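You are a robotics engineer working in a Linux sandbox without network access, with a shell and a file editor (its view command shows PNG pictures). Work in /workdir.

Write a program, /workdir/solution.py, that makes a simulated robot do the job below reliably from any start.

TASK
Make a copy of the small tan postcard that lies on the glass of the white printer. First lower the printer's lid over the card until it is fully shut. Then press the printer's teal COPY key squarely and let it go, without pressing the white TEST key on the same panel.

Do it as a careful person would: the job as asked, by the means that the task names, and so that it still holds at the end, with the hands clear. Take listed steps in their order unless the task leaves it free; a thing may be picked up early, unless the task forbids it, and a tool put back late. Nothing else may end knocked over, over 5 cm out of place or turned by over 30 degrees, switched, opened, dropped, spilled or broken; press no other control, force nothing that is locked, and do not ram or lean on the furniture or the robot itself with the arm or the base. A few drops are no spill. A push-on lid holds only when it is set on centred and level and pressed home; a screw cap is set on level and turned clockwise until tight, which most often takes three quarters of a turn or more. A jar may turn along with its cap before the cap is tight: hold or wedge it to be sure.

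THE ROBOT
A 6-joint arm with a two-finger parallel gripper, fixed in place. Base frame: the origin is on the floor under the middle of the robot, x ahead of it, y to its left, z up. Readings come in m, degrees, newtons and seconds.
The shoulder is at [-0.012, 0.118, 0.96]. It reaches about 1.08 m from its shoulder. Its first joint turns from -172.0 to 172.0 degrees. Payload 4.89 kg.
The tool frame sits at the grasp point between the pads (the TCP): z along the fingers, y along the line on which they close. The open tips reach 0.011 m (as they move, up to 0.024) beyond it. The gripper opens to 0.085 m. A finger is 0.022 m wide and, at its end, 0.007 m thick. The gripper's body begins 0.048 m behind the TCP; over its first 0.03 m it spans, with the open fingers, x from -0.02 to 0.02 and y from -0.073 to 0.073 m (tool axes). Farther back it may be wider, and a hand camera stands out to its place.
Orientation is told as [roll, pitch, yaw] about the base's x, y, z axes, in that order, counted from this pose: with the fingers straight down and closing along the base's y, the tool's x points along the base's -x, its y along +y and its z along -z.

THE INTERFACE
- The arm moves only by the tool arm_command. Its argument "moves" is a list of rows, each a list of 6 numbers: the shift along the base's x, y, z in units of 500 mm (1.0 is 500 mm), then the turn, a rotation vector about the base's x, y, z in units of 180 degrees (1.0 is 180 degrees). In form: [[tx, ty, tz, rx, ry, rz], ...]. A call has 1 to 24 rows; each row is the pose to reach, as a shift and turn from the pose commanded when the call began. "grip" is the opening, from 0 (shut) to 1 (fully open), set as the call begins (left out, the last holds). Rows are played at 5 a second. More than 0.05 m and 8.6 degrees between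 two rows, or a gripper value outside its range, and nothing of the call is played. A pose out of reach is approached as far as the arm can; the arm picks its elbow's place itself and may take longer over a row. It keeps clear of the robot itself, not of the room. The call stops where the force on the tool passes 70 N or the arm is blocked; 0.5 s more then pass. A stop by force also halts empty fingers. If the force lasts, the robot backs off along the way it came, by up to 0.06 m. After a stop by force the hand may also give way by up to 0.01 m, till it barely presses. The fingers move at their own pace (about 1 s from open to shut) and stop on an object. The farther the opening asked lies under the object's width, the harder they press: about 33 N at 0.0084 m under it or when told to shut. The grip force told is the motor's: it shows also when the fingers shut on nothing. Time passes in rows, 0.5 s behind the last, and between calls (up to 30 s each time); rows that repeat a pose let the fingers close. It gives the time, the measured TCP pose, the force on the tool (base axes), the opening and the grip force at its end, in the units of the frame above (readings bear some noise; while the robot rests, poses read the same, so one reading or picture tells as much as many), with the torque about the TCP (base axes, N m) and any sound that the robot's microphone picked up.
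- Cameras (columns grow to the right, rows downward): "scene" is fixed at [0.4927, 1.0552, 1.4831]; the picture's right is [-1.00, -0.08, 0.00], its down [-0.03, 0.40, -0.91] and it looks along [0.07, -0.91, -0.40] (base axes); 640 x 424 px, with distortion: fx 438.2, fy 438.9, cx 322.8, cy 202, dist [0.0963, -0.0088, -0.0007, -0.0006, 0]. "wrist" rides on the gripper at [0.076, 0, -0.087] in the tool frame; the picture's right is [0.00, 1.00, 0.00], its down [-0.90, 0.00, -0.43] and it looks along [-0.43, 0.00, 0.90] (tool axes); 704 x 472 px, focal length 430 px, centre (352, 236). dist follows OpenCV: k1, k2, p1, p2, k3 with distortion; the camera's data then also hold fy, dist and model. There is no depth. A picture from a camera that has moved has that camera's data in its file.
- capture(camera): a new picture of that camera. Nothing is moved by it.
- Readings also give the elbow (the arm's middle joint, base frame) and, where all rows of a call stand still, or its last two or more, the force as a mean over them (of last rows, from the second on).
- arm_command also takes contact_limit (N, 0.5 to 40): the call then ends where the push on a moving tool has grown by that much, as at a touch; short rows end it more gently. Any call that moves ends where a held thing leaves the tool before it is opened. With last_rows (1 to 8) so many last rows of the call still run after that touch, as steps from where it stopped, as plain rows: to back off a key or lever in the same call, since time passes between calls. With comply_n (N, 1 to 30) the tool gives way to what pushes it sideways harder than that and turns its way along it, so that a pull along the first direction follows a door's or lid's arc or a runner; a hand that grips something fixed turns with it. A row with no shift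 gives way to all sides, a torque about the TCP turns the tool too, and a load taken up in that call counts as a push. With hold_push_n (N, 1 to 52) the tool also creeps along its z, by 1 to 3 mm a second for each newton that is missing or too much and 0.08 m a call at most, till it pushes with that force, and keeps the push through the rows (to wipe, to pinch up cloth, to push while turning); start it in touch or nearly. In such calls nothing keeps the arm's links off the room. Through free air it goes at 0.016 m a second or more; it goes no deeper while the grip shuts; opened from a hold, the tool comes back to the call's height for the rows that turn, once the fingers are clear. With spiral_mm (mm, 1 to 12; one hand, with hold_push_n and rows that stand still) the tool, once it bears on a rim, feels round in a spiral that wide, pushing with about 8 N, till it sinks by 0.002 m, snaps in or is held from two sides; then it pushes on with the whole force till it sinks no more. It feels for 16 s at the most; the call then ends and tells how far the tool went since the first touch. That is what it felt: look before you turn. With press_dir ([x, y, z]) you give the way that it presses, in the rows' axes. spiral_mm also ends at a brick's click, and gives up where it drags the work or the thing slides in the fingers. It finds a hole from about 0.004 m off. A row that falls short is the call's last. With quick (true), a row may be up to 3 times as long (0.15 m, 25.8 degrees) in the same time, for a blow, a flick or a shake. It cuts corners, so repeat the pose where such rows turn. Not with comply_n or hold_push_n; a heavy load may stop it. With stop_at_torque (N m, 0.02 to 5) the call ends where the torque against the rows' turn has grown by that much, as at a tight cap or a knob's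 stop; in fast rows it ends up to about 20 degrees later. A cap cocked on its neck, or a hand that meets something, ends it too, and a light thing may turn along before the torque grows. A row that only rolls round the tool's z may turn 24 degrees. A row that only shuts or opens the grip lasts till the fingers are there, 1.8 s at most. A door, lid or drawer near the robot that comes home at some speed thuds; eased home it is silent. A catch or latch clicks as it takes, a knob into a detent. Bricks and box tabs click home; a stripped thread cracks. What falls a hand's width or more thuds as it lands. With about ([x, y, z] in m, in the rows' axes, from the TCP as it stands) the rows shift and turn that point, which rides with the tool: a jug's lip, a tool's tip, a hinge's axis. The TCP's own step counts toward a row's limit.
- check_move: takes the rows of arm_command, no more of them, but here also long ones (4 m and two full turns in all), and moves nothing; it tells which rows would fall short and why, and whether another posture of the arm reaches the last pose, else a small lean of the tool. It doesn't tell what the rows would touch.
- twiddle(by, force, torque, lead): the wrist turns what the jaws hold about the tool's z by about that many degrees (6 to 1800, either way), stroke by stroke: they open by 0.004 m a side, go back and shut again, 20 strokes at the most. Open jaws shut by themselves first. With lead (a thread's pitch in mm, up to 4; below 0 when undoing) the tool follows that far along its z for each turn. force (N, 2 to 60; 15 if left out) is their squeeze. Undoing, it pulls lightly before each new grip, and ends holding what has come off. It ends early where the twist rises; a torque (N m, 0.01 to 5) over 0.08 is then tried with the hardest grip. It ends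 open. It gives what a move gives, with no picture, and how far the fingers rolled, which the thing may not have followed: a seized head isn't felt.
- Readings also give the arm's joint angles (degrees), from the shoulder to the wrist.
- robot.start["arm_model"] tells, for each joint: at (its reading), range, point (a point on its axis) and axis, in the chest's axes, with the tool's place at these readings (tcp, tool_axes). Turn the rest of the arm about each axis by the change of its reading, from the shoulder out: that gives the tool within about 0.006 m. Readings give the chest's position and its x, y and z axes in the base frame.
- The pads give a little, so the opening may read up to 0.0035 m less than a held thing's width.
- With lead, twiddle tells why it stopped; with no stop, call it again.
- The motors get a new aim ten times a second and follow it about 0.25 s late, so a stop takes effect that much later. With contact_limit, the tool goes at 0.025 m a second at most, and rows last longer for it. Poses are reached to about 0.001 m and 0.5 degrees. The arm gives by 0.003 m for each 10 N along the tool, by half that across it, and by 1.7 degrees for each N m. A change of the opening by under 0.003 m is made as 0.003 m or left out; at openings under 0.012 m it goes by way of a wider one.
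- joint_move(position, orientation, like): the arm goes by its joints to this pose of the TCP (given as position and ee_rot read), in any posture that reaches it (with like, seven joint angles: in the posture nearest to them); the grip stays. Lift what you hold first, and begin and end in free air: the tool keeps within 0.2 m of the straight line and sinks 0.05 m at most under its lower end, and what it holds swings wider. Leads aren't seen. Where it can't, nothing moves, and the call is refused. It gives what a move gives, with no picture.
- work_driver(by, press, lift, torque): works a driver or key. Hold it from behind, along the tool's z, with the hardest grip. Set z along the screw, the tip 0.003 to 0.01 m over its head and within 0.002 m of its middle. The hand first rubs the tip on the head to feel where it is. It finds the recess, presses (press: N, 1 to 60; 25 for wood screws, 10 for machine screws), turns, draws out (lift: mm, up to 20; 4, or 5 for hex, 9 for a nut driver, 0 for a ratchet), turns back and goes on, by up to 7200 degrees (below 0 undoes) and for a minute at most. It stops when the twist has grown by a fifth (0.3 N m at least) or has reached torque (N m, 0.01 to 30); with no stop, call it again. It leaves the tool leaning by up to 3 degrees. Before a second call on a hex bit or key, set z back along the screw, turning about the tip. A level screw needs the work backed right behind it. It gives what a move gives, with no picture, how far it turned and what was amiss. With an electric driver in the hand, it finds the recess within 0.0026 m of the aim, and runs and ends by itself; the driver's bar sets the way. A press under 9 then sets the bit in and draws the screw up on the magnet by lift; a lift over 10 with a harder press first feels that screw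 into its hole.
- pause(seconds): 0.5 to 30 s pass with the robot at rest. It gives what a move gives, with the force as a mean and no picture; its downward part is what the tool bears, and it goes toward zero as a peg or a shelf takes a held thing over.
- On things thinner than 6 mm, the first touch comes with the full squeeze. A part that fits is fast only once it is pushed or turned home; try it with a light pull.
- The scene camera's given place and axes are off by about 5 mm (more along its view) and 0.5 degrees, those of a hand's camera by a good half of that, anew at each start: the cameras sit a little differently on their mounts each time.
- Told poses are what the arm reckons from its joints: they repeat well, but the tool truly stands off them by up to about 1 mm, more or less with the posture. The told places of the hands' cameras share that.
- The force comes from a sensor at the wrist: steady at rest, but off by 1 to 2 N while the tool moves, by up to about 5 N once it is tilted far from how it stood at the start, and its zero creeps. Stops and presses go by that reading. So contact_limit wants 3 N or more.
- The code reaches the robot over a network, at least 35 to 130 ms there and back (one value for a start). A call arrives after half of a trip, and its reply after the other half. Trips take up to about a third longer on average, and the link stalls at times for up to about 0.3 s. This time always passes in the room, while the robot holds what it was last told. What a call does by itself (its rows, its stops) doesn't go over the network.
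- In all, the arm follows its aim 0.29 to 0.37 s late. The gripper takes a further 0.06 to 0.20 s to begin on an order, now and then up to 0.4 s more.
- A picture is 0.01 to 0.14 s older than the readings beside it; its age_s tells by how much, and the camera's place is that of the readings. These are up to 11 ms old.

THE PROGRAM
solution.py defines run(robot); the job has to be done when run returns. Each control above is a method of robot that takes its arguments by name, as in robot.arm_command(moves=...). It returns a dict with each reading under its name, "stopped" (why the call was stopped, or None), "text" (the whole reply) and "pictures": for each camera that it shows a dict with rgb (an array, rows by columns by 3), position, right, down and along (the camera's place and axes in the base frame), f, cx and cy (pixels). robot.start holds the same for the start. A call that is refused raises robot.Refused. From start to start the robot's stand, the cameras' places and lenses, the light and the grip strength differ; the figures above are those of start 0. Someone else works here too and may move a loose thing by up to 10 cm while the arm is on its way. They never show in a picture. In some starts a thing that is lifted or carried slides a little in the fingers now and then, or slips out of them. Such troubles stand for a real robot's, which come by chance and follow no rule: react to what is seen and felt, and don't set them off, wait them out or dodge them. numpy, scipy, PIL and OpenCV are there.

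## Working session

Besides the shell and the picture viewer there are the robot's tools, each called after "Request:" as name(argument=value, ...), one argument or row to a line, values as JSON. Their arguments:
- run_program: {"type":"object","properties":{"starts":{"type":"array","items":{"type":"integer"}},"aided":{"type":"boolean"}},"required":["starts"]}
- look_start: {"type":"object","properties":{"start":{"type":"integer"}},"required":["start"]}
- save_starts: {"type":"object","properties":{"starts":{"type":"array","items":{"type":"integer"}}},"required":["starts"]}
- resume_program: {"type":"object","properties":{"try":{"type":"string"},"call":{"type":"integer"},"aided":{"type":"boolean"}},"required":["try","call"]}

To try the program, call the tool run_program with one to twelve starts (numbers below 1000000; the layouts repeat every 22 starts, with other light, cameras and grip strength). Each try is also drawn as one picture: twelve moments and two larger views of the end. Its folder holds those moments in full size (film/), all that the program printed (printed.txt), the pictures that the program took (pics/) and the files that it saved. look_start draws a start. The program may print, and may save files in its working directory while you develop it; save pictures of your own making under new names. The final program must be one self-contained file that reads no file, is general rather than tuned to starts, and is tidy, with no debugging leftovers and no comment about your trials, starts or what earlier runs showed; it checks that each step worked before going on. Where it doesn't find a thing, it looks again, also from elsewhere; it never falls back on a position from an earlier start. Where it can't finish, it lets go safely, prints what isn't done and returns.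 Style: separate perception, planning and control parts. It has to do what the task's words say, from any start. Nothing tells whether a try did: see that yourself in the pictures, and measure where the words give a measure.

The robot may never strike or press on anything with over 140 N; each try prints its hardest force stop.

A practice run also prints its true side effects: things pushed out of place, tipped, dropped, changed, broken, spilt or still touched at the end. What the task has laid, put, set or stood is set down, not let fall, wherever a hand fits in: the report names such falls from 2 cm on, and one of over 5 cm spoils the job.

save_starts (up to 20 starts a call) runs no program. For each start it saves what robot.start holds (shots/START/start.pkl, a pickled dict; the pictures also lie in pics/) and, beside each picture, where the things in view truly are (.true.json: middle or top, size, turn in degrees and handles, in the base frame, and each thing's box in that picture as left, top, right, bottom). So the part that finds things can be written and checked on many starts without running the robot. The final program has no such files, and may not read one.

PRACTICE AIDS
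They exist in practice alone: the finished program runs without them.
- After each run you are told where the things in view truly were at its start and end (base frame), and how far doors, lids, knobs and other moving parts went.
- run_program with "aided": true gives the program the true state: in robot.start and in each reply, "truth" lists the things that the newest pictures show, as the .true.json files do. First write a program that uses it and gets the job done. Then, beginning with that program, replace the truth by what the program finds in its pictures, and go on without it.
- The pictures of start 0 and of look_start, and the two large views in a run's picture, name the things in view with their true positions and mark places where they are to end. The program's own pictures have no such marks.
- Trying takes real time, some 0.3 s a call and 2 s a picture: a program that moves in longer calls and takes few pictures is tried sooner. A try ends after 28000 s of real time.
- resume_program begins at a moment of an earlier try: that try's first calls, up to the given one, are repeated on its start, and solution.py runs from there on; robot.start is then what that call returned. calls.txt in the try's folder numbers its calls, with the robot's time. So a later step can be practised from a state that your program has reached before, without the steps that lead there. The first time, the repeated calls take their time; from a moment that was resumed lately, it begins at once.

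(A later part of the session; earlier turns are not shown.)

View /workdir/dev/m_scene0.png

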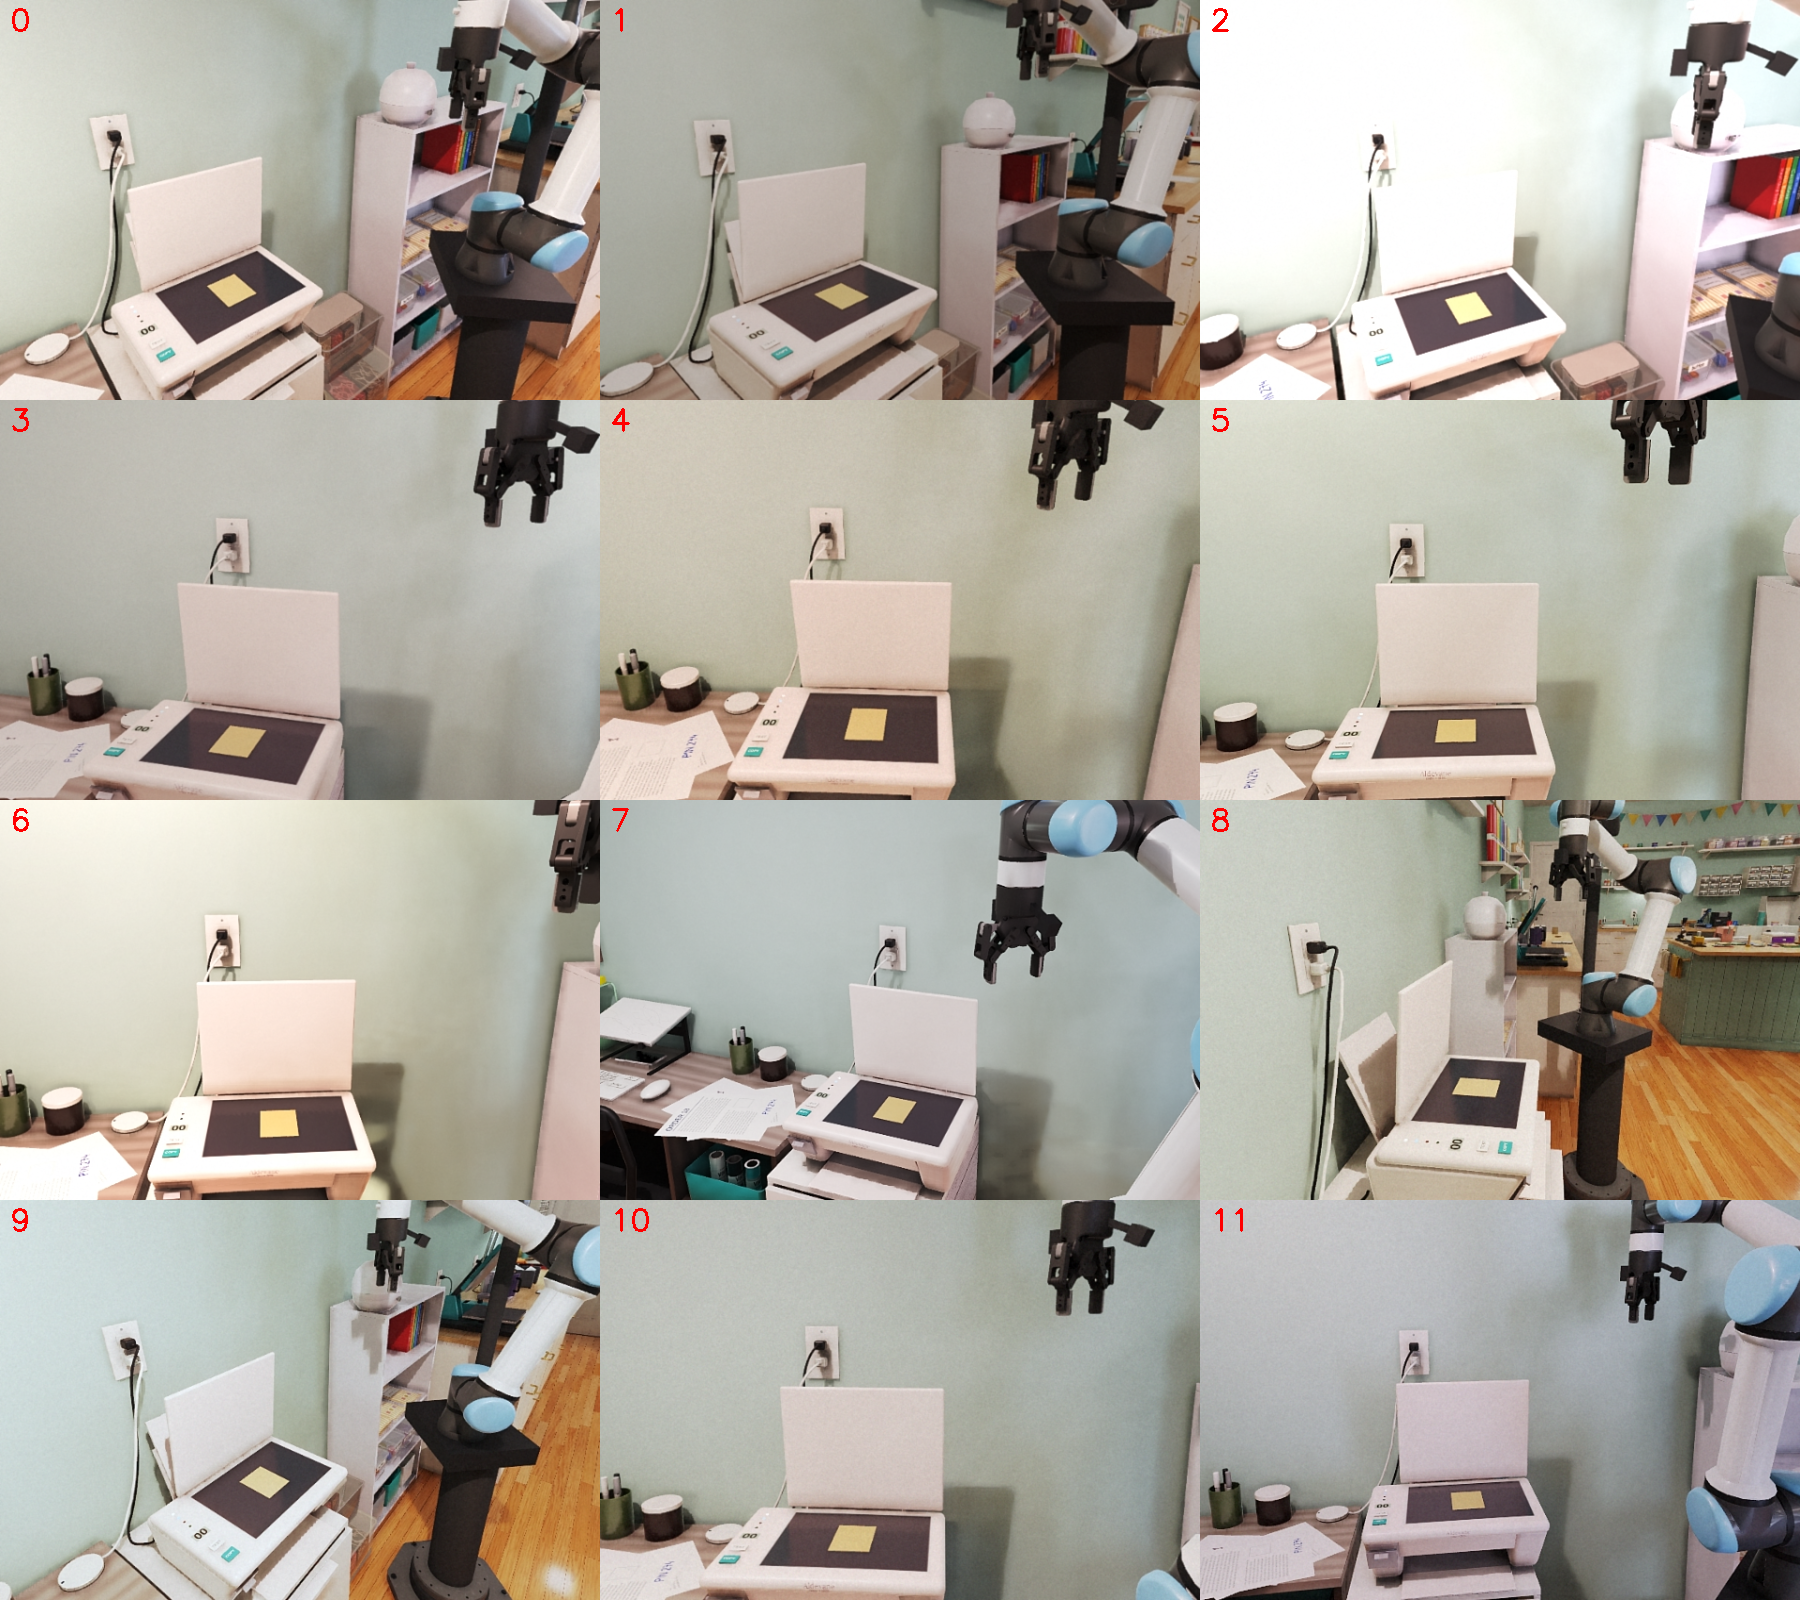

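View /workdir/dev/m_wrist0.png

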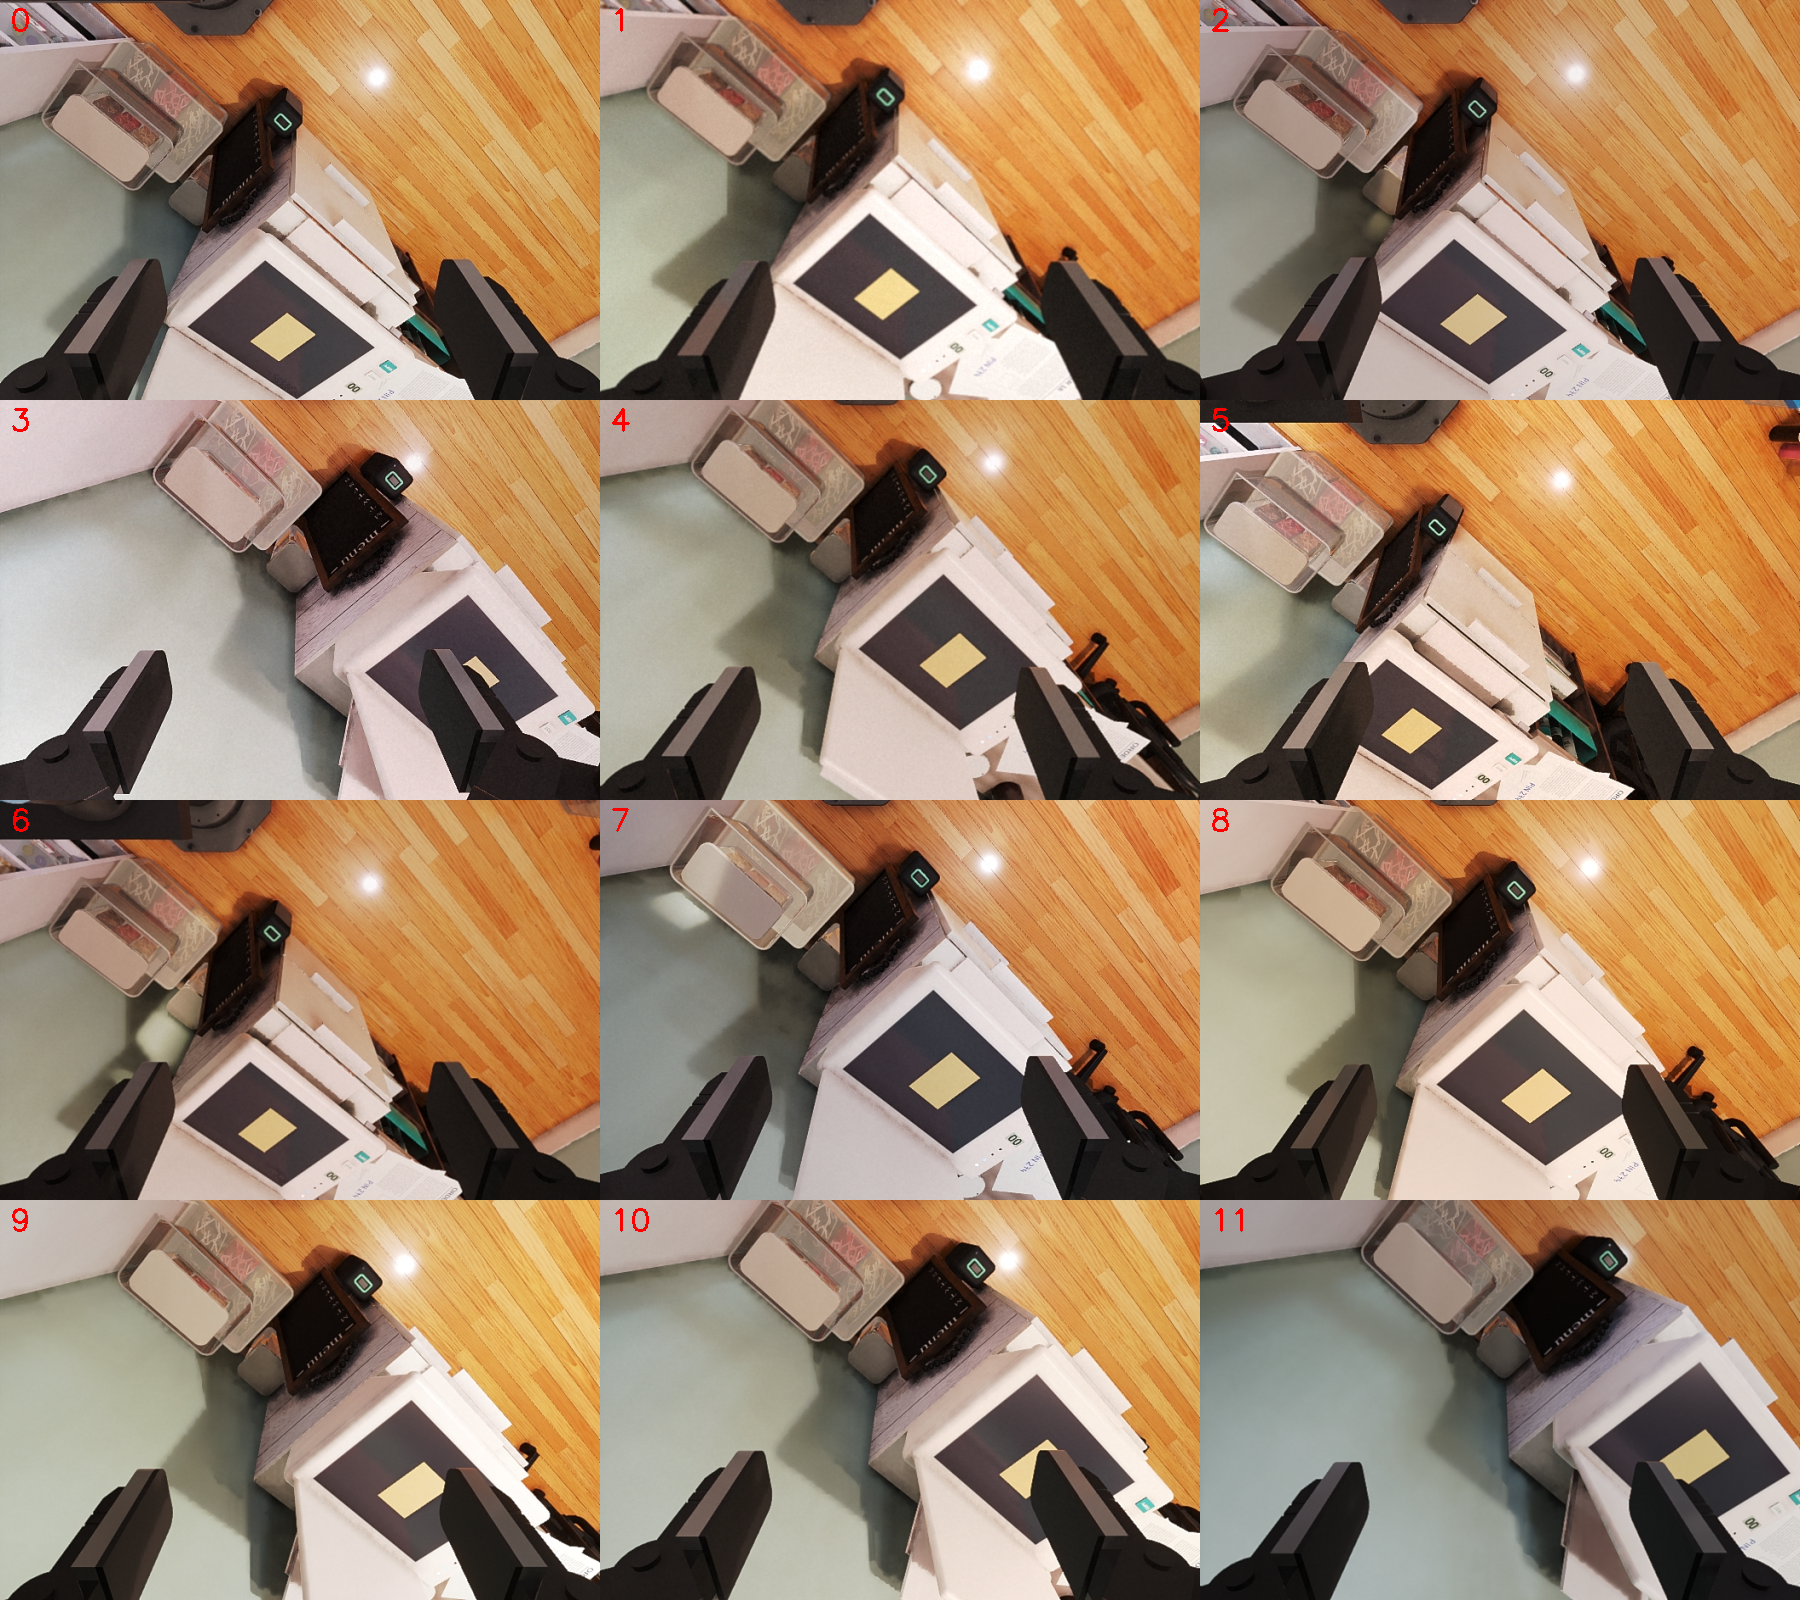

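```bash
cd /workdir; python3 - <<'E'
import json,pickle
for i in range(40):
    s=pickle.load(open(f'/workdir/shots/{i}/start.pkl','rb'))
    t=json.load(open(f'/workdir/shots/{i}/pics/000_scene.true.json'))
    d={x['name']:x for x in t['things']}
    l=d['printer lid']
    print(i,l['pivot'],l['axis'],l['now'],d['printer copy key']['centre'],s['joint angles'],s['arm_model']['point'][1], s['pictures']['wrist']['f'])
E
```

```text
0 [0.839, 0.186, 0.875] [0.71, 0.71, 0.0] 85.0 [0.806, 0.46, 0.868] [31.5, -17.5, 0.0, 81.0, 63.6, 90.1, 31.4] [-0.012, 0.1177, 0.0] 430.3
1 [0.804, 0.151, 0.875] [0.71, 0.71, 0.0] 85.0 [0.771, 0.425, 0.868] [22.4, -15.4, 0.0, 72.4, 57.0, 90.0, 22.4] [0.0073, 0.1276, 0.0] 430.3
2 [0.839, 0.116, 0.875] [0.71, 0.71, 0.0] 85.0 [0.806, 0.389, 0.868] [19.8, -18.6, 0.0, 81.7, 63.2, 90.0, 19.8] [0.0132, 0.1298, 0.0] 430.3
3 [0.839, 0.186, 0.875] [0.71, 0.71, 0.0] 85.0 [0.806, 0.46, 0.868] [-30.9, -20.3, 0.0, 82.7, 62.4, 90.0, -30.9] [0.1309, 0.1184, 0.0] 430.3
4 [0.804, 0.151, 0.875] [0.71, 0.71, 0.0] 85.0 [0.771, 0.425, 0.868] [-3.8, -15.6, 0.0, 69.7, 54.0, 90.0, -3.7] [0.069, 0.1377, 0.0] 430.3
5 [0.839, 0.116, 0.875] [0.71, 0.71, 0.0] 85.0 [0.806, 0.389, 0.868] [43.5, -7.6, 0.0, 67.6, 60.0, 90.0, 43.5] [-0.035, 0.1001, 0.0] 430.3
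6 [0.839, 0.186, 0.875] [0.71, 0.71, 0.0] 85.0 [0.806, 0.46, 0.868] [41.0, -11.8, 0.0, 65.7, 54.0, 90.0, 41.3] [-0.0305, 0.1041, 0.0] 430.3
7 [0.804, 0.151, 0.875] [0.71, 0.71, 0.0] 85.0 [0.771, 0.424, 0.868] [0.2, -19.7, 0.0, 82.3, 62.6, 90.1, 0.3] [0.0596, 0.138, 0.0] 430.3
8 [0.839, 0.115, 0.875] [0.71, 0.71, 0.0] 85.0 [0.806, 0.389, 0.868] [-2.9, -19.9, 0.0, 82.5, 62.6, 90.0, -3.0] [0.067, 0.1378, 0.0] 430.3
9 [0.839, 0.186, 0.875] [0.71, 0.71, 0.0] 85.0 [0.806, 0.46, 0.868] [-14.2, -20.3, 0.0, 82.7, 62.5, 89.9, -14.2] [0.0938, 0.1338, 0.0] 430.3
10 [0.804, 0.151, 0.875] [0.71, 0.71, 0.0] 85.0 [0.771, 0.424, 0.868] [-26.8, -20.3, 0.0, 82.8, 62.5, 90.0, -26.7] [0.1222, 0.1232, 0.0] 430.3
11 [0.839, 0.116, 0.875] [0.71, 0.71, 0.0] 85.0 [0.806, 0.389, 0.868] [-39.2, -9.3, 0.0, 75.1, 65.8, 90.0, -39.2] [0.1472, 0.107, 0.0] 430.3
12 [0.839, 0.186, 0.875] [0.71, 0.71, 0.0] 85.0 [0.806, 0.46, 0.868] [-41.0, -15.7, 0.0, 69.7, 54.0, 90.0, -41.0] [0.1505, 0.1042, 0.0] 430.3
13 [0.804, 0.151, 0.875] [0.71, 0.71, 0.0] 85.0 [0.771, 0.425, 0.868] [22.3, -16.7, 0.0, 76.1, 59.5, 90.0, 22.3] [0.0076, 0.1277, 0.0] 430.3
14 [0.839, 0.116, 0.875] [0.71, 0.71, 0.0] 85.0 [0.806, 0.389, 0.868] [-12.4, -17.4, 0.0, 74.2, 56.8, 90.0, -12.5] [0.0897, 0.1348, 0.0] 430.3
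15 [0.804, 0.151, 0.875] [0.71, 0.71, 0.0] 85.0 [0.771, 0.425, 0.868] [14.2, -13.7, 0.0, 66.5, 52.8, 90.0, 14.2] [0.026, 0.1338, 0.0] 430.3
16 [0.839, 0.116, 0.875] [0.71, 0.71, 0.0] 85.0 [0.806, 0.389, 0.868] [14.1, -18.9, 0.0, 81.9, 63.0, 89.9, 14.1] [0.0264, 0.1338, 0.0] 430.3
17 [0.804, 0.151, 0.875] [0.71, 0.71, 0.0] 85.0 [0.771, 0.425, 0.868] [-23.5, -20.4, 0.0, 82.8, 62.4, 90.0, -23.5] [0.115, 0.1266, 0.0] 430.3
18 [0.839, 0.116, 0.875] [0.71, 0.71, 0.0] 85.0 [0.806, 0.389, 0.868] [-47.4, -8.5, 0.0, 64.8, 56.3, 90.0, -47.4] [0.1615, 0.0935, 0.0] 430.3
19 [0.804, 0.151, 0.875] [0.71, 0.71, 0.0] 85.0 [0.771, 0.425, 0.868] [18.4, -15.2, 0.0, 71.0, 55.9, 90.0, 18.4] [0.0164, 0.1309, 0.0] 430.3
20 [0.839, 0.116, 0.875] [0.71, 0.71, 0.0] 85.0 [0.806, 0.389, 0.868] [21.0, -18.5, 0.0, 81.7, 63.2, 90.0, 20.9] [0.0105, 0.1288, 0.0] 430.3
21 [0.839, 0.116, 0.875] [0.71, 0.71, 0.0] 85.0 [0.806, 0.389, 0.868] [5.8, -16.3, 0.0, 72.5, 56.2, 89.9, 5.8] [0.046, 0.1373, 0.0] 430.3
22 [0.839, 0.186, 0.875] [0.71, 0.71, 0.0] 85.0 [0.806, 0.46, 0.868] [32.2, -17.5, 0.0, 80.9, 63.6, 90.0, 32.1] [-0.0135, 0.1168, 0.0] 430.3
23 [0.804, 0.151, 0.875] [0.71, 0.71, 0.0] 85.0 [0.771, 0.425, 0.868] [2.7, -19.7, 0.0, 82.4, 62.8, 90.1, 2.7] [0.0534, 0.1378, 0.0] 430.3
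24 [0.839, 0.116, 0.875] [0.71, 0.71, 0.0] 85.0 [0.806, 0.389, 0.868] [49.1, -13.5, 0.0, 72.8, 59.4, 90.0, 49.0] [-0.0443, 0.0904, 0.0] 430.3
25 [0.839, 0.186, 0.875] [0.71, 0.71, 0.0] 85.0 [0.806, 0.46, 0.868] [-19.0, -17.7, 0.0, 74.8, 57.1, 90.0, -19.1] [0.105, 0.1305, 0.0] 430.3
26 [0.804, 0.151, 0.875] [0.71, 0.71, 0.0] 85.0 [0.771, 0.425, 0.868] [46.5, -15.9, 0.0, 80.1, 64.1, 90.1, 46.5] [-0.0401, 0.095, 0.0] 430.3
27 [0.839, 0.116, 0.875] [0.71, 0.71, 0.0] 85.0 [0.806, 0.389, 0.868] [-25.4, -15.1, 0.0, 67.4, 52.3, 90.0, -25.4] [0.1193, 0.1246, 0.0] 430.3
28 [0.839, 0.186, 0.875] [0.71, 0.71, 0.0] 85.0 [0.806, 0.46, 0.868] [1.7, -9.4, 0.0, 65.8, 56.3, 90.0, 1.7] [0.056, 0.1379, 0.0] 430.3
29 [0.804, 0.151, 0.875] [0.71, 0.71, 0.0] 85.0 [0.771, 0.425, 0.868] [7.9, -16.1, 0.0, 72.1, 56.0, 89.9, 7.8] [0.0411, 0.1367, 0.0] 430.3
30 [0.839, 0.116, 0.875] [0.71, 0.71, 0.0] 85.0 [0.806, 0.389, 0.868] [6.0, -15.2, 0.0, 69.3, 54.2, 89.9, 5.9] [0.0456, 0.1372, 0.0] 430.3
31 [0.839, 0.186, 0.875] [0.71, 0.71, 0.0] 85.0 [0.806, 0.46, 0.868] [25.9, -15.1, 0.0, 72.2, 57.1, 90.0, 26.0] [-0.0003, 0.1241, 0.0] 430.3
32 [0.804, 0.151, 0.875] [0.71, 0.71, 0.0] 85.0 [0.771, 0.425, 0.868] [39.2, -14.6, 0.0, 73.8, 59.2, 90.0, 39.2] [-0.0272, 0.107, 0.0] 430.3
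33 [0.839, 0.116, 0.875] [0.71, 0.71, 0.0] 85.0 [0.806, 0.389, 0.868] [30.2, -10.5, 0.0, 76.1, 65.6, 89.9, 30.1] [-0.0094, 0.1193, 0.0] 430.3
34 [0.839, 0.186, 0.875] [0.71, 0.71, 0.0] 85.0 [0.806, 0.46, 0.868] [-32.7, -11.6, 0.0, 73.6, 62.0, 90.0, -32.7] [0.1346, 0.1161, 0.0] 430.3
35 [0.804, 0.151, 0.875] [0.71, 0.71, 0.0] 85.0 [0.771, 0.425, 0.868] [-34.2, -16.6, 0.0, 72.0, 55.4, 90.1, -34.2] [0.1376, 0.1141, 0.0] 430.3
36 [0.839, 0.116, 0.875] [0.71, 0.71, 0.0] 85.0 [0.806, 0.389, 0.868] [-3.2, -18.3, 0.0, 77.4, 59.0, 90.0, -3.2] [0.0676, 0.1378, 0.0] 430.3
37 [0.804, 0.151, 0.875] [0.71, 0.71, 0.0] 85.0 [0.771, 0.425, 0.868] [43.2, -13.2, 0.0, 70.8, 57.4, 89.9, 43.4] [-0.0345, 0.1005, 0.0] 430.3
38 [0.839, 0.116, 0.875] [0.71, 0.71, 0.0] 85.0 [0.806, 0.389, 0.868] [40.0, -14.4, 0.0, 73.2, 58.9, 90.0, 40.0] [-0.0287, 0.1057, 0.0] 430.3
39 [0.804, 0.151, 0.875] [0.71, 0.71, 0.0] 85.0 [0.771, 0.425, 0.868] [51.3, -15.4, 0.0, 79.6, 64.2, 90.0, 51.2] [-0.0476, 0.0864, 0.0] 430.3
```

```bash
cd /workdir; cat > dev/kin.py <<'E'
import numpy as np, pickle
from scipy.spatial.transform import Rotation as Rot
from scipy.optimize import least_squares
class Kin:
    def __init__(s,start):
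        m=start['arm_model']; s.m=m
        s.idx=[0,1,3,4,5,6]
        s.at=np.array(m['at'])[s.idx]; s.P=np.array(m['point'])[s.idx]; s.A=np.array(m['axis'])[s.idx]
        s.A/=np.linalg.norm(s.A,axis=1)[:,None]
        s.rng=np.array(m['range'])[s.idx]
        s.tcp=np.array(m['tcp']); s.R=Rot.from_matrix(np.array(m['tool_axes']).T).as_matrix()
        s.c=np.array(start['chest position'])
    def fk(s,q):
        R=np.eye(3); t=np.zeros(3); pts=[]
        for i in range(6):
            pts.append(R@s.P[i]+t+s.c)
            r=Rot.from_rotvec(s.A[i]*np.radians(q[i]-s.at[i])).as_matrix()
            t=t+R@(s.P[i]-r@s.P[i]); R=R@r
        return R@s.tcp+t+s.c,R@s.R,np.array(pts)
    def ik(s,p,R,q0):
        def f(q):
            a,b,_=s.fk(q); return np.r_[(a-p)*5,Rot.from_matrix(b@R.T).as_rotvec()]
        q0=np.clip(q0,s.rng[:,0]+1e-3,s.rng[:,1]-1e-3)
        r=least_squares(f,q0,bounds=(s.rng[:,0],s.rng[:,1]))
        return r.x,np.linalg.norm(r.fun)
def frame(z,y):
    z=np.array(z,float);z/=np.linalg.norm(z);y=np.array(y,float);y-=z*(y@z);y/=np.linalg.norm(y)
    return np.c_[np.cross(y,z),y,z]
E
cat > dev/k1.py <<'E'
from kin import *
np.set_printoptions(precision=3,suppress=True,linewidth=200)
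s=pickle.load(open('/workdir/shots/0/start.pkl','rb'));K=Kin(s)
u=np.array([1,1,0])/2**.5;v=np.array([-1,1,0])/2**.5;Z=np.array([0,0,1.])
for piv in [np.array([.839,.186,.875]),np.array([.804,.151,.875]),np.array([.839,.116,.875])]:
  print('pivot',piv)
  B=np.c_[u,v,Z]
  for name,uu,lean,sg in [('top',-0.03,0,1),('top',-0.03,0,-1),('top30',-0.12,30,1),('top45',-0.18,45,1),('side',-0.2,90,1),('side',-0.2,90,-1)]:
    print(name,sg); q=K.at.copy()
    for a in [85,60,30,15,5]:
        r=np.cos(np.radians(a))*v+np.sin(np.radians(a))*Z; n=np.cross(u,r)
        z=-r*np.cos(np.radians(lean))+u*np.sin(np.radians(lean))
        R=frame(z,sg*-n); p=piv+uu*u+0.25*r
        q,e=K.ik(p,R,q); pts=K.fk(q)[2]
        print('  ',a,q.round(0),round(e,3),'cam',(p+R@[.076,0,-.087]-piv)@B,'w',((pts[3:]-piv)@B).ravel())
  break
E
cd dev; python3 k1.py
```

```text
pivot [0.839 0.186 0.875]
top 1
   85 [  5.  37.  45.  85.  94. -40.] 0.0 cam [-0.106  0.029  0.336] w [-0.188  0.01   0.485 -0.106  0.107  0.485 -0.03   0.034  0.391]
   60 [ 19.  25.  75. 115. 117. -30.] 0.0 cam [-0.106  0.169  0.292] w [-0.173  0.175  0.401 -0.117  0.289  0.401 -0.03   0.196  0.34 ]
   30 [ 34.  32.  94. 145. 148. -22.] 0.0 cam [-0.106  0.292  0.169] w [-0.148  0.32   0.214 -0.123  0.445  0.214 -0.03   0.34   0.196]
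   15 [ 38.  45.  96. 164. 164. -25.] 0.0 cam [-0.106  0.326  0.087] w [-0.136  0.36   0.086 -0.121  0.486  0.086 -0.03   0.379  0.101]
   5 [ 39.  59.  90. 198. 170. -50.] 0.041 cam [-0.106  0.336  0.029] w [-0.115  0.368 -0.027 -0.102  0.494 -0.027 -0.034  0.388  0.038]
top -1
   85 [  5.  37.  45.  85.  94. 140.] 0.0 cam [0.046 0.029 0.336] w [-0.188  0.01   0.485 -0.106  0.107  0.485 -0.03   0.034  0.391]
   60 [ 19.  25.  75. 115. 117. 150.] 0.0 cam [0.046 0.169 0.292] w [-0.173  0.175  0.401 -0.117  0.289  0.401 -0.03   0.196  0.34 ]
   30 [ 34.  32.  94. 145. 148. 158.] 0.0 cam [0.046 0.292 0.169] w [-0.148  0.32   0.214 -0.123  0.445  0.214 -0.03   0.34   0.196]
   15 [ 38.  45.  96. 164. 164. 155.] 0.0 cam [0.046 0.326 0.087] w [-0.136  0.36   0.086 -0.121  0.486  0.086 -0.03   0.379  0.102]
   5 [ 39.  59.  90. 198. 170. 130.] 0.041 cam [0.046 0.336 0.029] w [-0.115  0.368 -0.027 -0.102  0.494 -0.027 -0.035  0.388  0.038]
top30 1
   85 [ -9.  12.  90. 124.  69. -51.] 0.0 cam [-0.229  0.025  0.286] w [-0.398  0.04   0.42  -0.295  0.115  0.42  -0.191  0.033  0.372]
   60 [  6.   5. 112. 158.  91. -48.] 0.0 cam [-0.229  0.144  0.249] w [-0.38   0.179  0.332 -0.299  0.278  0.332 -0.191  0.187  0.323]
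   30 [ 25.  23. 126. 208. 122. -56.] 0.0 cam [-0.229  0.249  0.144] w [-0.333  0.297  0.144 -0.289  0.416  0.144 -0.191  0.323  0.187]
   15 [ 31.  42. 122. 236. 133. -70.] 0.0 cam [-0.229  0.278  0.074] w [-0.302  0.329  0.024 -0.271  0.452  0.024 -0.191  0.36   0.097]
   5 [ 32.  55. 116. 254. 137. -83.] 0.0 cam [-0.229  0.286  0.025] w [-0.28   0.336 -0.059 -0.252  0.46  -0.059 -0.191  0.372  0.032]
top45 1
   85 [-19.   4. 106. 137.  52. -57.] 0.0 cam [-0.295  0.022  0.257] w [-0.504  0.062  0.374 -0.39   0.117  0.374 -0.28   0.031  0.349]
   60 [ -7.  -3. 127. 174.  70. -56.] 0.0 cam [-0.295  0.129  0.223] w [-0.491  0.184  0.289 -0.391  0.262  0.289 -0.28   0.175  0.304]
   30 [ 12.  19. 141. 229.  98. -65.] 0.0 cam [-0.295  0.223  0.129] w [-0.45   0.278  0.117 -0.381  0.384  0.117 -0.28   0.304  0.175]
   15 [ 19.  42. 138. 259. 108. -76.] 0.0 cam [-0.295  0.249  0.067] w [-0.424  0.301  0.011 -0.368  0.415  0.011 -0.28   0.339  0.091]
   5 [ 21.  55. 132. 273. 112. -85.] 0.013 cam [-0.295  0.257  0.022] w [-0.407  0.307 -0.06  -0.356  0.423 -0.06  -0.279  0.35   0.033]
side 1
   85 [-31.  29. 113. 232.  14.  -5.] 0.0 cam [-0.287  0.015  0.173] w [-0.565 -0.01   0.149 -0.442  0.022  0.149 -0.342  0.022  0.249]
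   60 [-26.  26. 128. 244.  19. -30.] 0.0 cam [-0.287  0.087  0.151] w [-0.562  0.085  0.116 -0.442  0.125  0.116 -0.342  0.125  0.217]
   30 [-20.  39. 139. 267.  25. -60.] 0.0 cam [-0.287  0.151  0.087] w [-0.558  0.164  0.025 -0.442  0.217  0.025 -0.342  0.217  0.125]
   15 [-18.  49. 140. 273.  26. -80.] 0.046 cam [-0.287  0.168  0.045] w [-0.558  0.188 -0.023 -0.445  0.245 -0.023 -0.34   0.238  0.073]
   5 [-18.  55. 139. 273.  26. -95.] 0.094 cam [-0.287  0.173  0.015] w [-0.56   0.196 -0.053 -0.447  0.254 -0.053 -0.339  0.24   0.037]
side -1
   85 [-31.  11. 102.  23. -14.  -5.] 0.0 cam [-0.287  0.028  0.325] w [-0.565 -0.01   0.349 -0.442  0.022  0.349 -0.342  0.022  0.249]
   60 [-26.   2. 118.  30. -19. -30.] 0.0 cam [-0.287  0.163  0.282] w [-0.562  0.084  0.317 -0.442  0.125  0.317 -0.342  0.125  0.216]
   30 [-20.   2. 135.  47. -25. -60.] 0.0 cam [-0.287  0.282  0.163] w [-0.558  0.164  0.225 -0.442  0.216  0.225 -0.342  0.216  0.125]
   15 [-18.  10. 140.  60. -27. -75.] 0.0 cam [-0.287  0.315  0.084] w [-0.555  0.184  0.165 -0.442  0.241  0.165 -0.342  0.241  0.065]
   5 [-17.  18. 142.  70. -28. -85.] 0.0 cam [-0.287  0.325  0.028] w [-0.555  0.19   0.122 -0.442  0.249  0.122 -0.342  0.249  0.022]
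```

```bash
cd /workdir; python3 - <<'E'
import pickle,cv2,numpy as np
ims=[]
for i,box in [(8,(130,130,400,424)),(29,(130,130,400,424)),(9,(120,130,390,424))]:
    s=pickle.load(open(f'/workdir/shots/{i}/start.pkl','rb'))
    im=np.ascontiguousarray(s['pictures']['scene']['rgb'][:,:,::-1])[box[1]:box[3],box[0]:box[2]]
    ims.append(cv2.resize(im,None,fx=2.4,fy=2.4,interpolation=cv2.INTER_CUBIC))
cv2.imwrite('dev/z.png',np.hstack(ims))
E
```

```text
(no output)
```

View /workdir/dev/z.png

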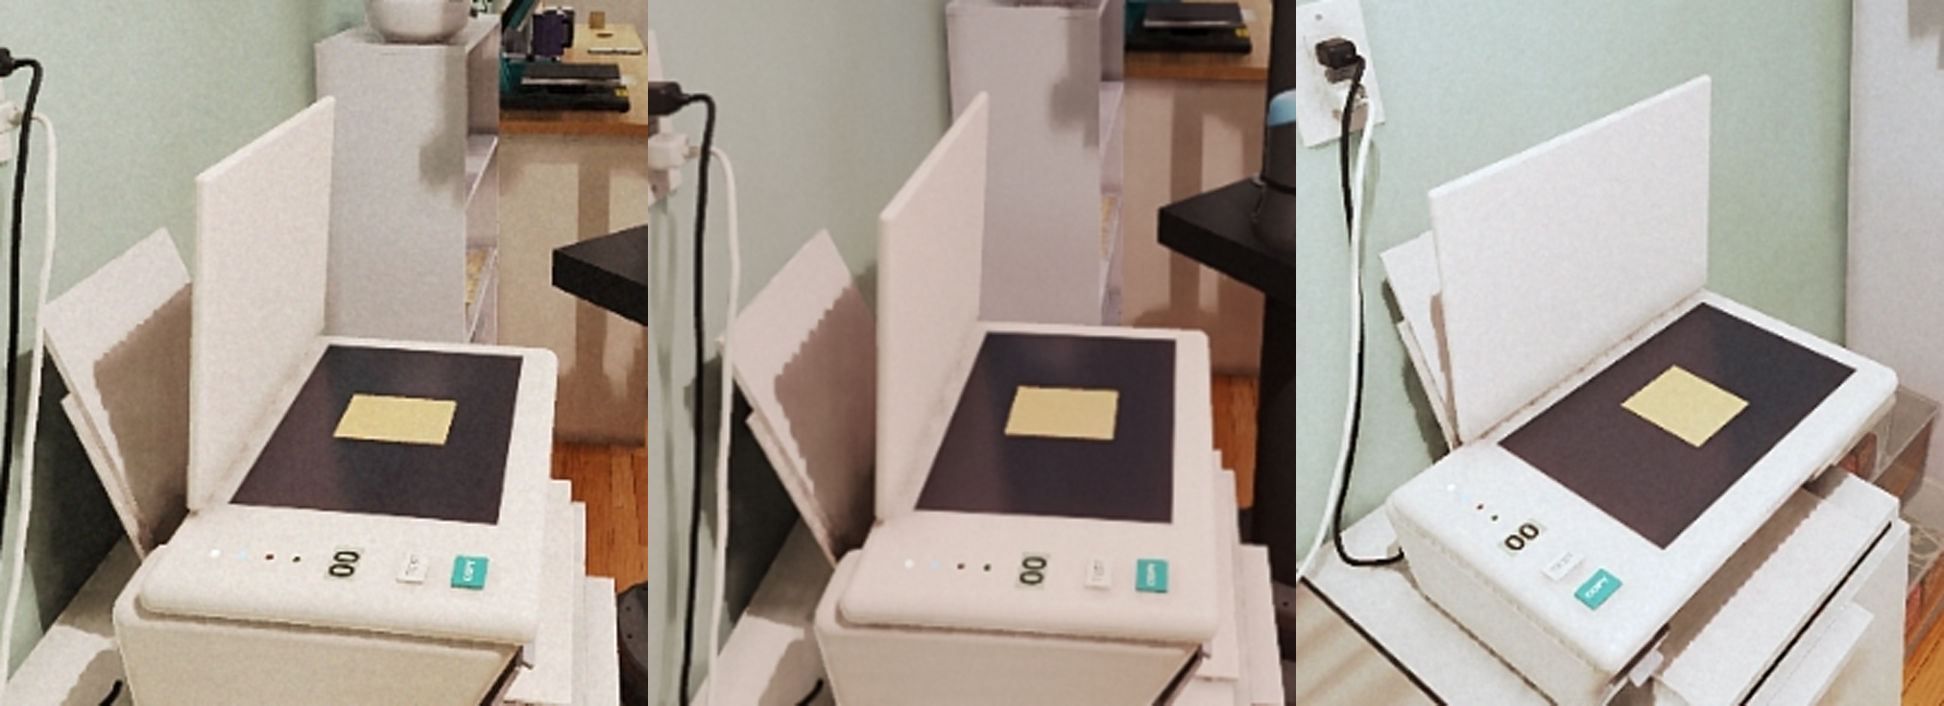

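```bash
cd /workdir; cat > dev/base.py <<'E'
import pickle
import numpy as np
from scipy.spatial.transform import Rotation as Rot, Slerp
np.set_printoptions(precision=4,suppress=True,linewidth=200)
R0=np.diag([-1.,1,-1]); Z=np.array([0,0,1.])
def frame(z,y):
    z=np.array(z,float);z/=np.linalg.norm(z);y=np.array(y,float);y-=z*(y@z);y/=np.linalg.norm(y)
    return np.c_[np.cross(y,z),y,z]
class Arm:
    def __init__(s,robot):
        s.r=robot; s.take(robot.start); s.sync(); s.shots=[]
    def take(s,o):
        s.o=o; s.p=np.array(o['position']); s.R=Rot.from_euler('xyz',o['ee_rot'],degrees=True).as_matrix()@R0
        s.f=np.array(o['wrist_force'])
    def sync(s): s.cp,s.cR=s.p.copy(),s.R.copy()
    def rows(s,poses,step=.04,ang=7):
        out=[];p,R=s.cp,s.cR
        for q,Q in poses:
            rv=Rot.from_matrix(Q@R.T).as_rotvec()
            n=max(1,int(np.ceil(max(np.linalg.norm(q-p)/step,np.degrees(np.linalg.norm(rv))/ang))))
            out+=[(p+(q-p)*k/n,Rot.from_rotvec(rv*k/n).as_matrix()@R) for k in range(1,n+1)]
            p,R=q,Q
        return out
    def go(s,poses,step=.04,ang=7,**kw):
        rows=s.rows(poses,step,ang)
        while rows:
            ch,rows=rows[:24],rows[24:]
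            mv=[[*((p-s.cp)/.5).tolist(),*(Rot.from_matrix(R@s.cR.T).as_rotvec()/np.pi).tolist()] for p,R in ch]
            o=s.r.arm_command(moves=mv,**kw); s.take(o)
            if o['stopped']: s.sync(); print('STOP',o['stopped']); return o
            s.cp,s.cR=ch[-1]
        return o
    def cap(s,cam):
        o=s.r.capture(camera=cam); s.shots.append((cam,o)); return o
    def dump(s,n): pickle.dump(s.shots,open(n,'wb'))
E
cat dev/base.py > solution.py; cat >> solution.py <<'E'
def run(robot):
    A=Arm(robot)
    T={t['name']:t for t in robot.start['truth']}
    piv=np.array(T['printer lid']['pivot']); u=np.array([1,1,0])/2**.5; v=np.cross(Z,u); B=np.c_[u,v,Z]
    W=lambda a,b,c: piv+B@np.array([a,b,c])
    def rad(a): return np.cos(np.radians(a))*v+np.sin(np.radians(a))*Z
    def look(cam,target,right):
        al=(target-cam)/np.linalg.norm(target-cam); F=frame(al,right)
        R=F@Rot.from_euler('y',25.5,degrees=True).as_matrix()
        return cam-R@np.array([.076,0,-.087]),R
    o=A.go([look(W(-.15,.35,.45),W(0,.10,.05),np.array([0,1.,0]))]); print(o['text'],list(o.keys()),list(o['pictures'].keys())); A.cap('wrist')
    o=A.go([look(W(.0,.45,.45),W(0,.08,.1),u)]); A.cap('wrist'); print(o['text'])
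    o=A.go([look(W(-.15,.25,.48),W(0,.08,.1),u)]); A.cap('wrist'); print(o['text'])
    def hold(a,r,uu=-.08):
        return piv+uu*u+r*rad(a), frame(-rad(a),-np.cross(u,rad(a)))
    o=A.go([hold(85,.36)],grip=.5); print(o['text']); A.cap('wrist')
    o=A.go([hold(85,.29)]); print(o['text']); A.cap('wrist')
    o=A.go([hold(85,.25)],contact_limit=5); print(o['text']); A.cap('wrist'); A.cap('scene')
    for a in [80,75,70,60,50,40,30]:
        a0=a+(5 if a>=70 else 10)
        o=A.go([hold(x,.25) for x in np.linspace(a0,a,6)[1:]],contact_limit=25)
        print(a,'f',A.f@B,'p',(A.p-piv)@B,[ (t['name'],t.get('now')) for t in o.get('truth',[])][:1]); 
        o=A.cap('scene'); print([ (t['name'],t.get('now')) for t in o.get('truth',[])][:1])
        if A.o['stopped']: break
    A.cap('wrist')
    A.dump('shots.pkl')
E
```

```text
(no output)
```

Request:
run_program(
  starts=[0],
  aided=true,
)

```text
start 0: the program ran to its end; ended at 29 s after 28 calls; force stops 0; side effects: none; picture: runs/003_start0/film.png
truly, at the start (base frame, m): printer lid middle [0.808, 0.171, 1.005], turned to 85.0 degrees (shut 0.0, open 85.0); printer copy key middle [0.806, 0.46, 0.868], slid to -0.0 (shut 0.0, open 0.002); printer test page key middle [0.834, 0.432, 0.868], slid to -0.0 (shut 0.0, open 0.002)
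truly, at the end (base frame, m): printer lid middle [0.739, 0.24, 0.947], turned to 33.3 degrees (shut 0.0, open 85.0); printer copy key middle [0.806, 0.46, 0.868], slid to -0.0 (shut 0.0, open 0.002); printer test page key middle [0.834, 0.432, 0.868], slid to -0.0 (shut 0.0, open 0.002); kraft postcard middle [0.73, 0.253, 0.866], turned -45.0 degrees; printer middle [0.776, 0.25, 0.835], turned -135.0 degrees; printer ink door middle [0.785, 0.474, 0.795], turned to 0.0 degrees (shut 0.0, open 70.0); printer paper stack middle [0.893, 0.133, 0.887], turned -135.0 degrees; phone charging pad cord middle [1.031, 0.233, 0.955]; printer cord middle [1.031, 0.207, 0.931]; phone charging pad plug middle [1.007, 0.149, 1.166], turned -135.0 degrees
truly, parts that move: printer lid turns from 0 (shut) to 85 (open) degrees: 85 at the start, 33.3 to 85 on the way, 33.3 at the end; printer copy key slides from 0 (shut) to 2 (open) mm: -0 at the start, -0 to -0 on the way, -0 at the end; printer test page key slides from 0 (shut) to 2 (open) mm: -0 at the start, -0 to -0 on the way, -0 at the end; printer ink door turns from 0 (shut) to 70 (open) degrees: 0 at the start, 0 to 0 on the way, 0 at the end
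hest position: [0.0, 0.0, 0.96]
chest axes: [[1.0, 0.0001, -0.0001], [-0.0001, 1.0, -0.0001], [0.0001, 0.0001, 1.0]]
t: 6.3
position: [0.6333, 0.2327, 1.272]
ee_rot: [17.9, 0.0, -36.6]
wrist_force: [-0.3, -0.1, -0.5]
torque: [0.04, -0.1, -0.04]
width: 0.0851
finger_force: 0.0
joint angles: [4.2, 8.6, 0.0, 66.4, 86.9, 76.5, 42.2]
elbow: [0.1229, 0.0118, 1.3801]
joints allow a turn about the tool's z of: [130.0, -210.0]
chest position: [0.0, -0.0002, 0.96]
chest axes: [[1.0, -0.0001, 0.0], [0.0001, 1.0, 0.0001], [0.0, -0.0001, 1.0]]
t: 9.7
position: [0.7608, 0.1514, 1.2338]
ee_rot: [-5.0, -0.1, 44.9]
wrist_force: [0.3, -0.2, -1.0]
torque: [-0.01, 0.04, 0.0]
width: 0.0429
finger_force: 0.0
joint angles: [2.7, 33.0, 0.0, 34.2, 70.6, 93.6, -42.4]
elbow: [0.2909, 0.018, 1.317]
joints allow a turn about the tool's z of: [210.0, -130.0]
chest position: [0.0, -0.0001, 0.96]
chest axes: [[1.0, 0.0, 0.0], [0.0, 1.0, 0.0], [0.0, 0.0, 1.0]]
t: 10.9
position: [0.7645, 0.1477, 1.164]
ee_rot: [-5.1, 0.0, 44.9]
wrist_force: [0.3, -0.3, -0.1]
torque: [0.05, 0.02, 0.01]
width: 0.0429
finger_force: 0.0
joint angles: [2.4, 29.6, 0.0, 50.1, 83.2, 93.8, -42.6]
elbow: [0.2702, 0.016, 1.329]
joints allow a turn about the tool's z of: [210.0, -130.0]
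chest position: [0.0, -0.0001, 0.96]
chest axes: [[1.0, 0.0, 0.0], [0.0, 1.0, 0.0], [0.0, 0.0, 1.0]]
t: 13.2
position: [0.7669, 0.1448, 1.124]
ee_rot: [-5.1, 0.0, 44.9]
wrist_force: [-0.3, -0.3, 0.3]
torque: [0.06, -0.03, 0.01]
width: 0.0429
finger_force: 0.1
joint angles: [2.2, 29.1, 0.0, 56.9, 89.4, 93.8, -42.9]
elbow: [0.266, 0.015, 1.3311]
joints allow a turn about the tool's z of: [210.0, -130.0]
chest position: [0.0, -0.0001, 0.96]
chest axes: [[1.0, 0.0, 0.0], [0.0, 1.0, 0.0], [0.0, 0.0, 1.0]]
80 f [ 0.1414 -1.5556  0.1   ] p [-0.0804  0.0428  0.2461] [('printer lid', 83.6)]
[('printer lid', 83.6)]
75 f [ 0.     -1.1314  0.4   ] p [-0.0802  0.0649  0.2416] [('printer lid', 78.4)]
[('printer lid', 78.4)]
70 f [-0.7071 -0.2828 -0.1   ] p [-0.0804  0.0856  0.2352] [('printer lid', 73.4)]
[('printer lid', 73.4)]
60 f [ 0.2828 -1.5556 -0.9   ] p [-0.0803  0.1245  0.2164] [('printer lid', 63.5)]
[('printer lid', 63.5)]
50 f [ 0.     -1.5556  0.3   ] p [-0.0802  0.1604  0.1921] [('printer lid', 53.6)]
[('printer lid', 53.5)]
40 f [-0.5657 -0.9899 -0.3   ] p [-0.0798  0.1916  0.1611] [('printer lid', 43.5)]
[('printer lid', 43.5)]
30 f [-0.9192 -1.6263 -0.2   ] p [-0.0798  0.217   0.1248] [('printer lid', 33.3)]
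[('printer lid', 33.3)]
```

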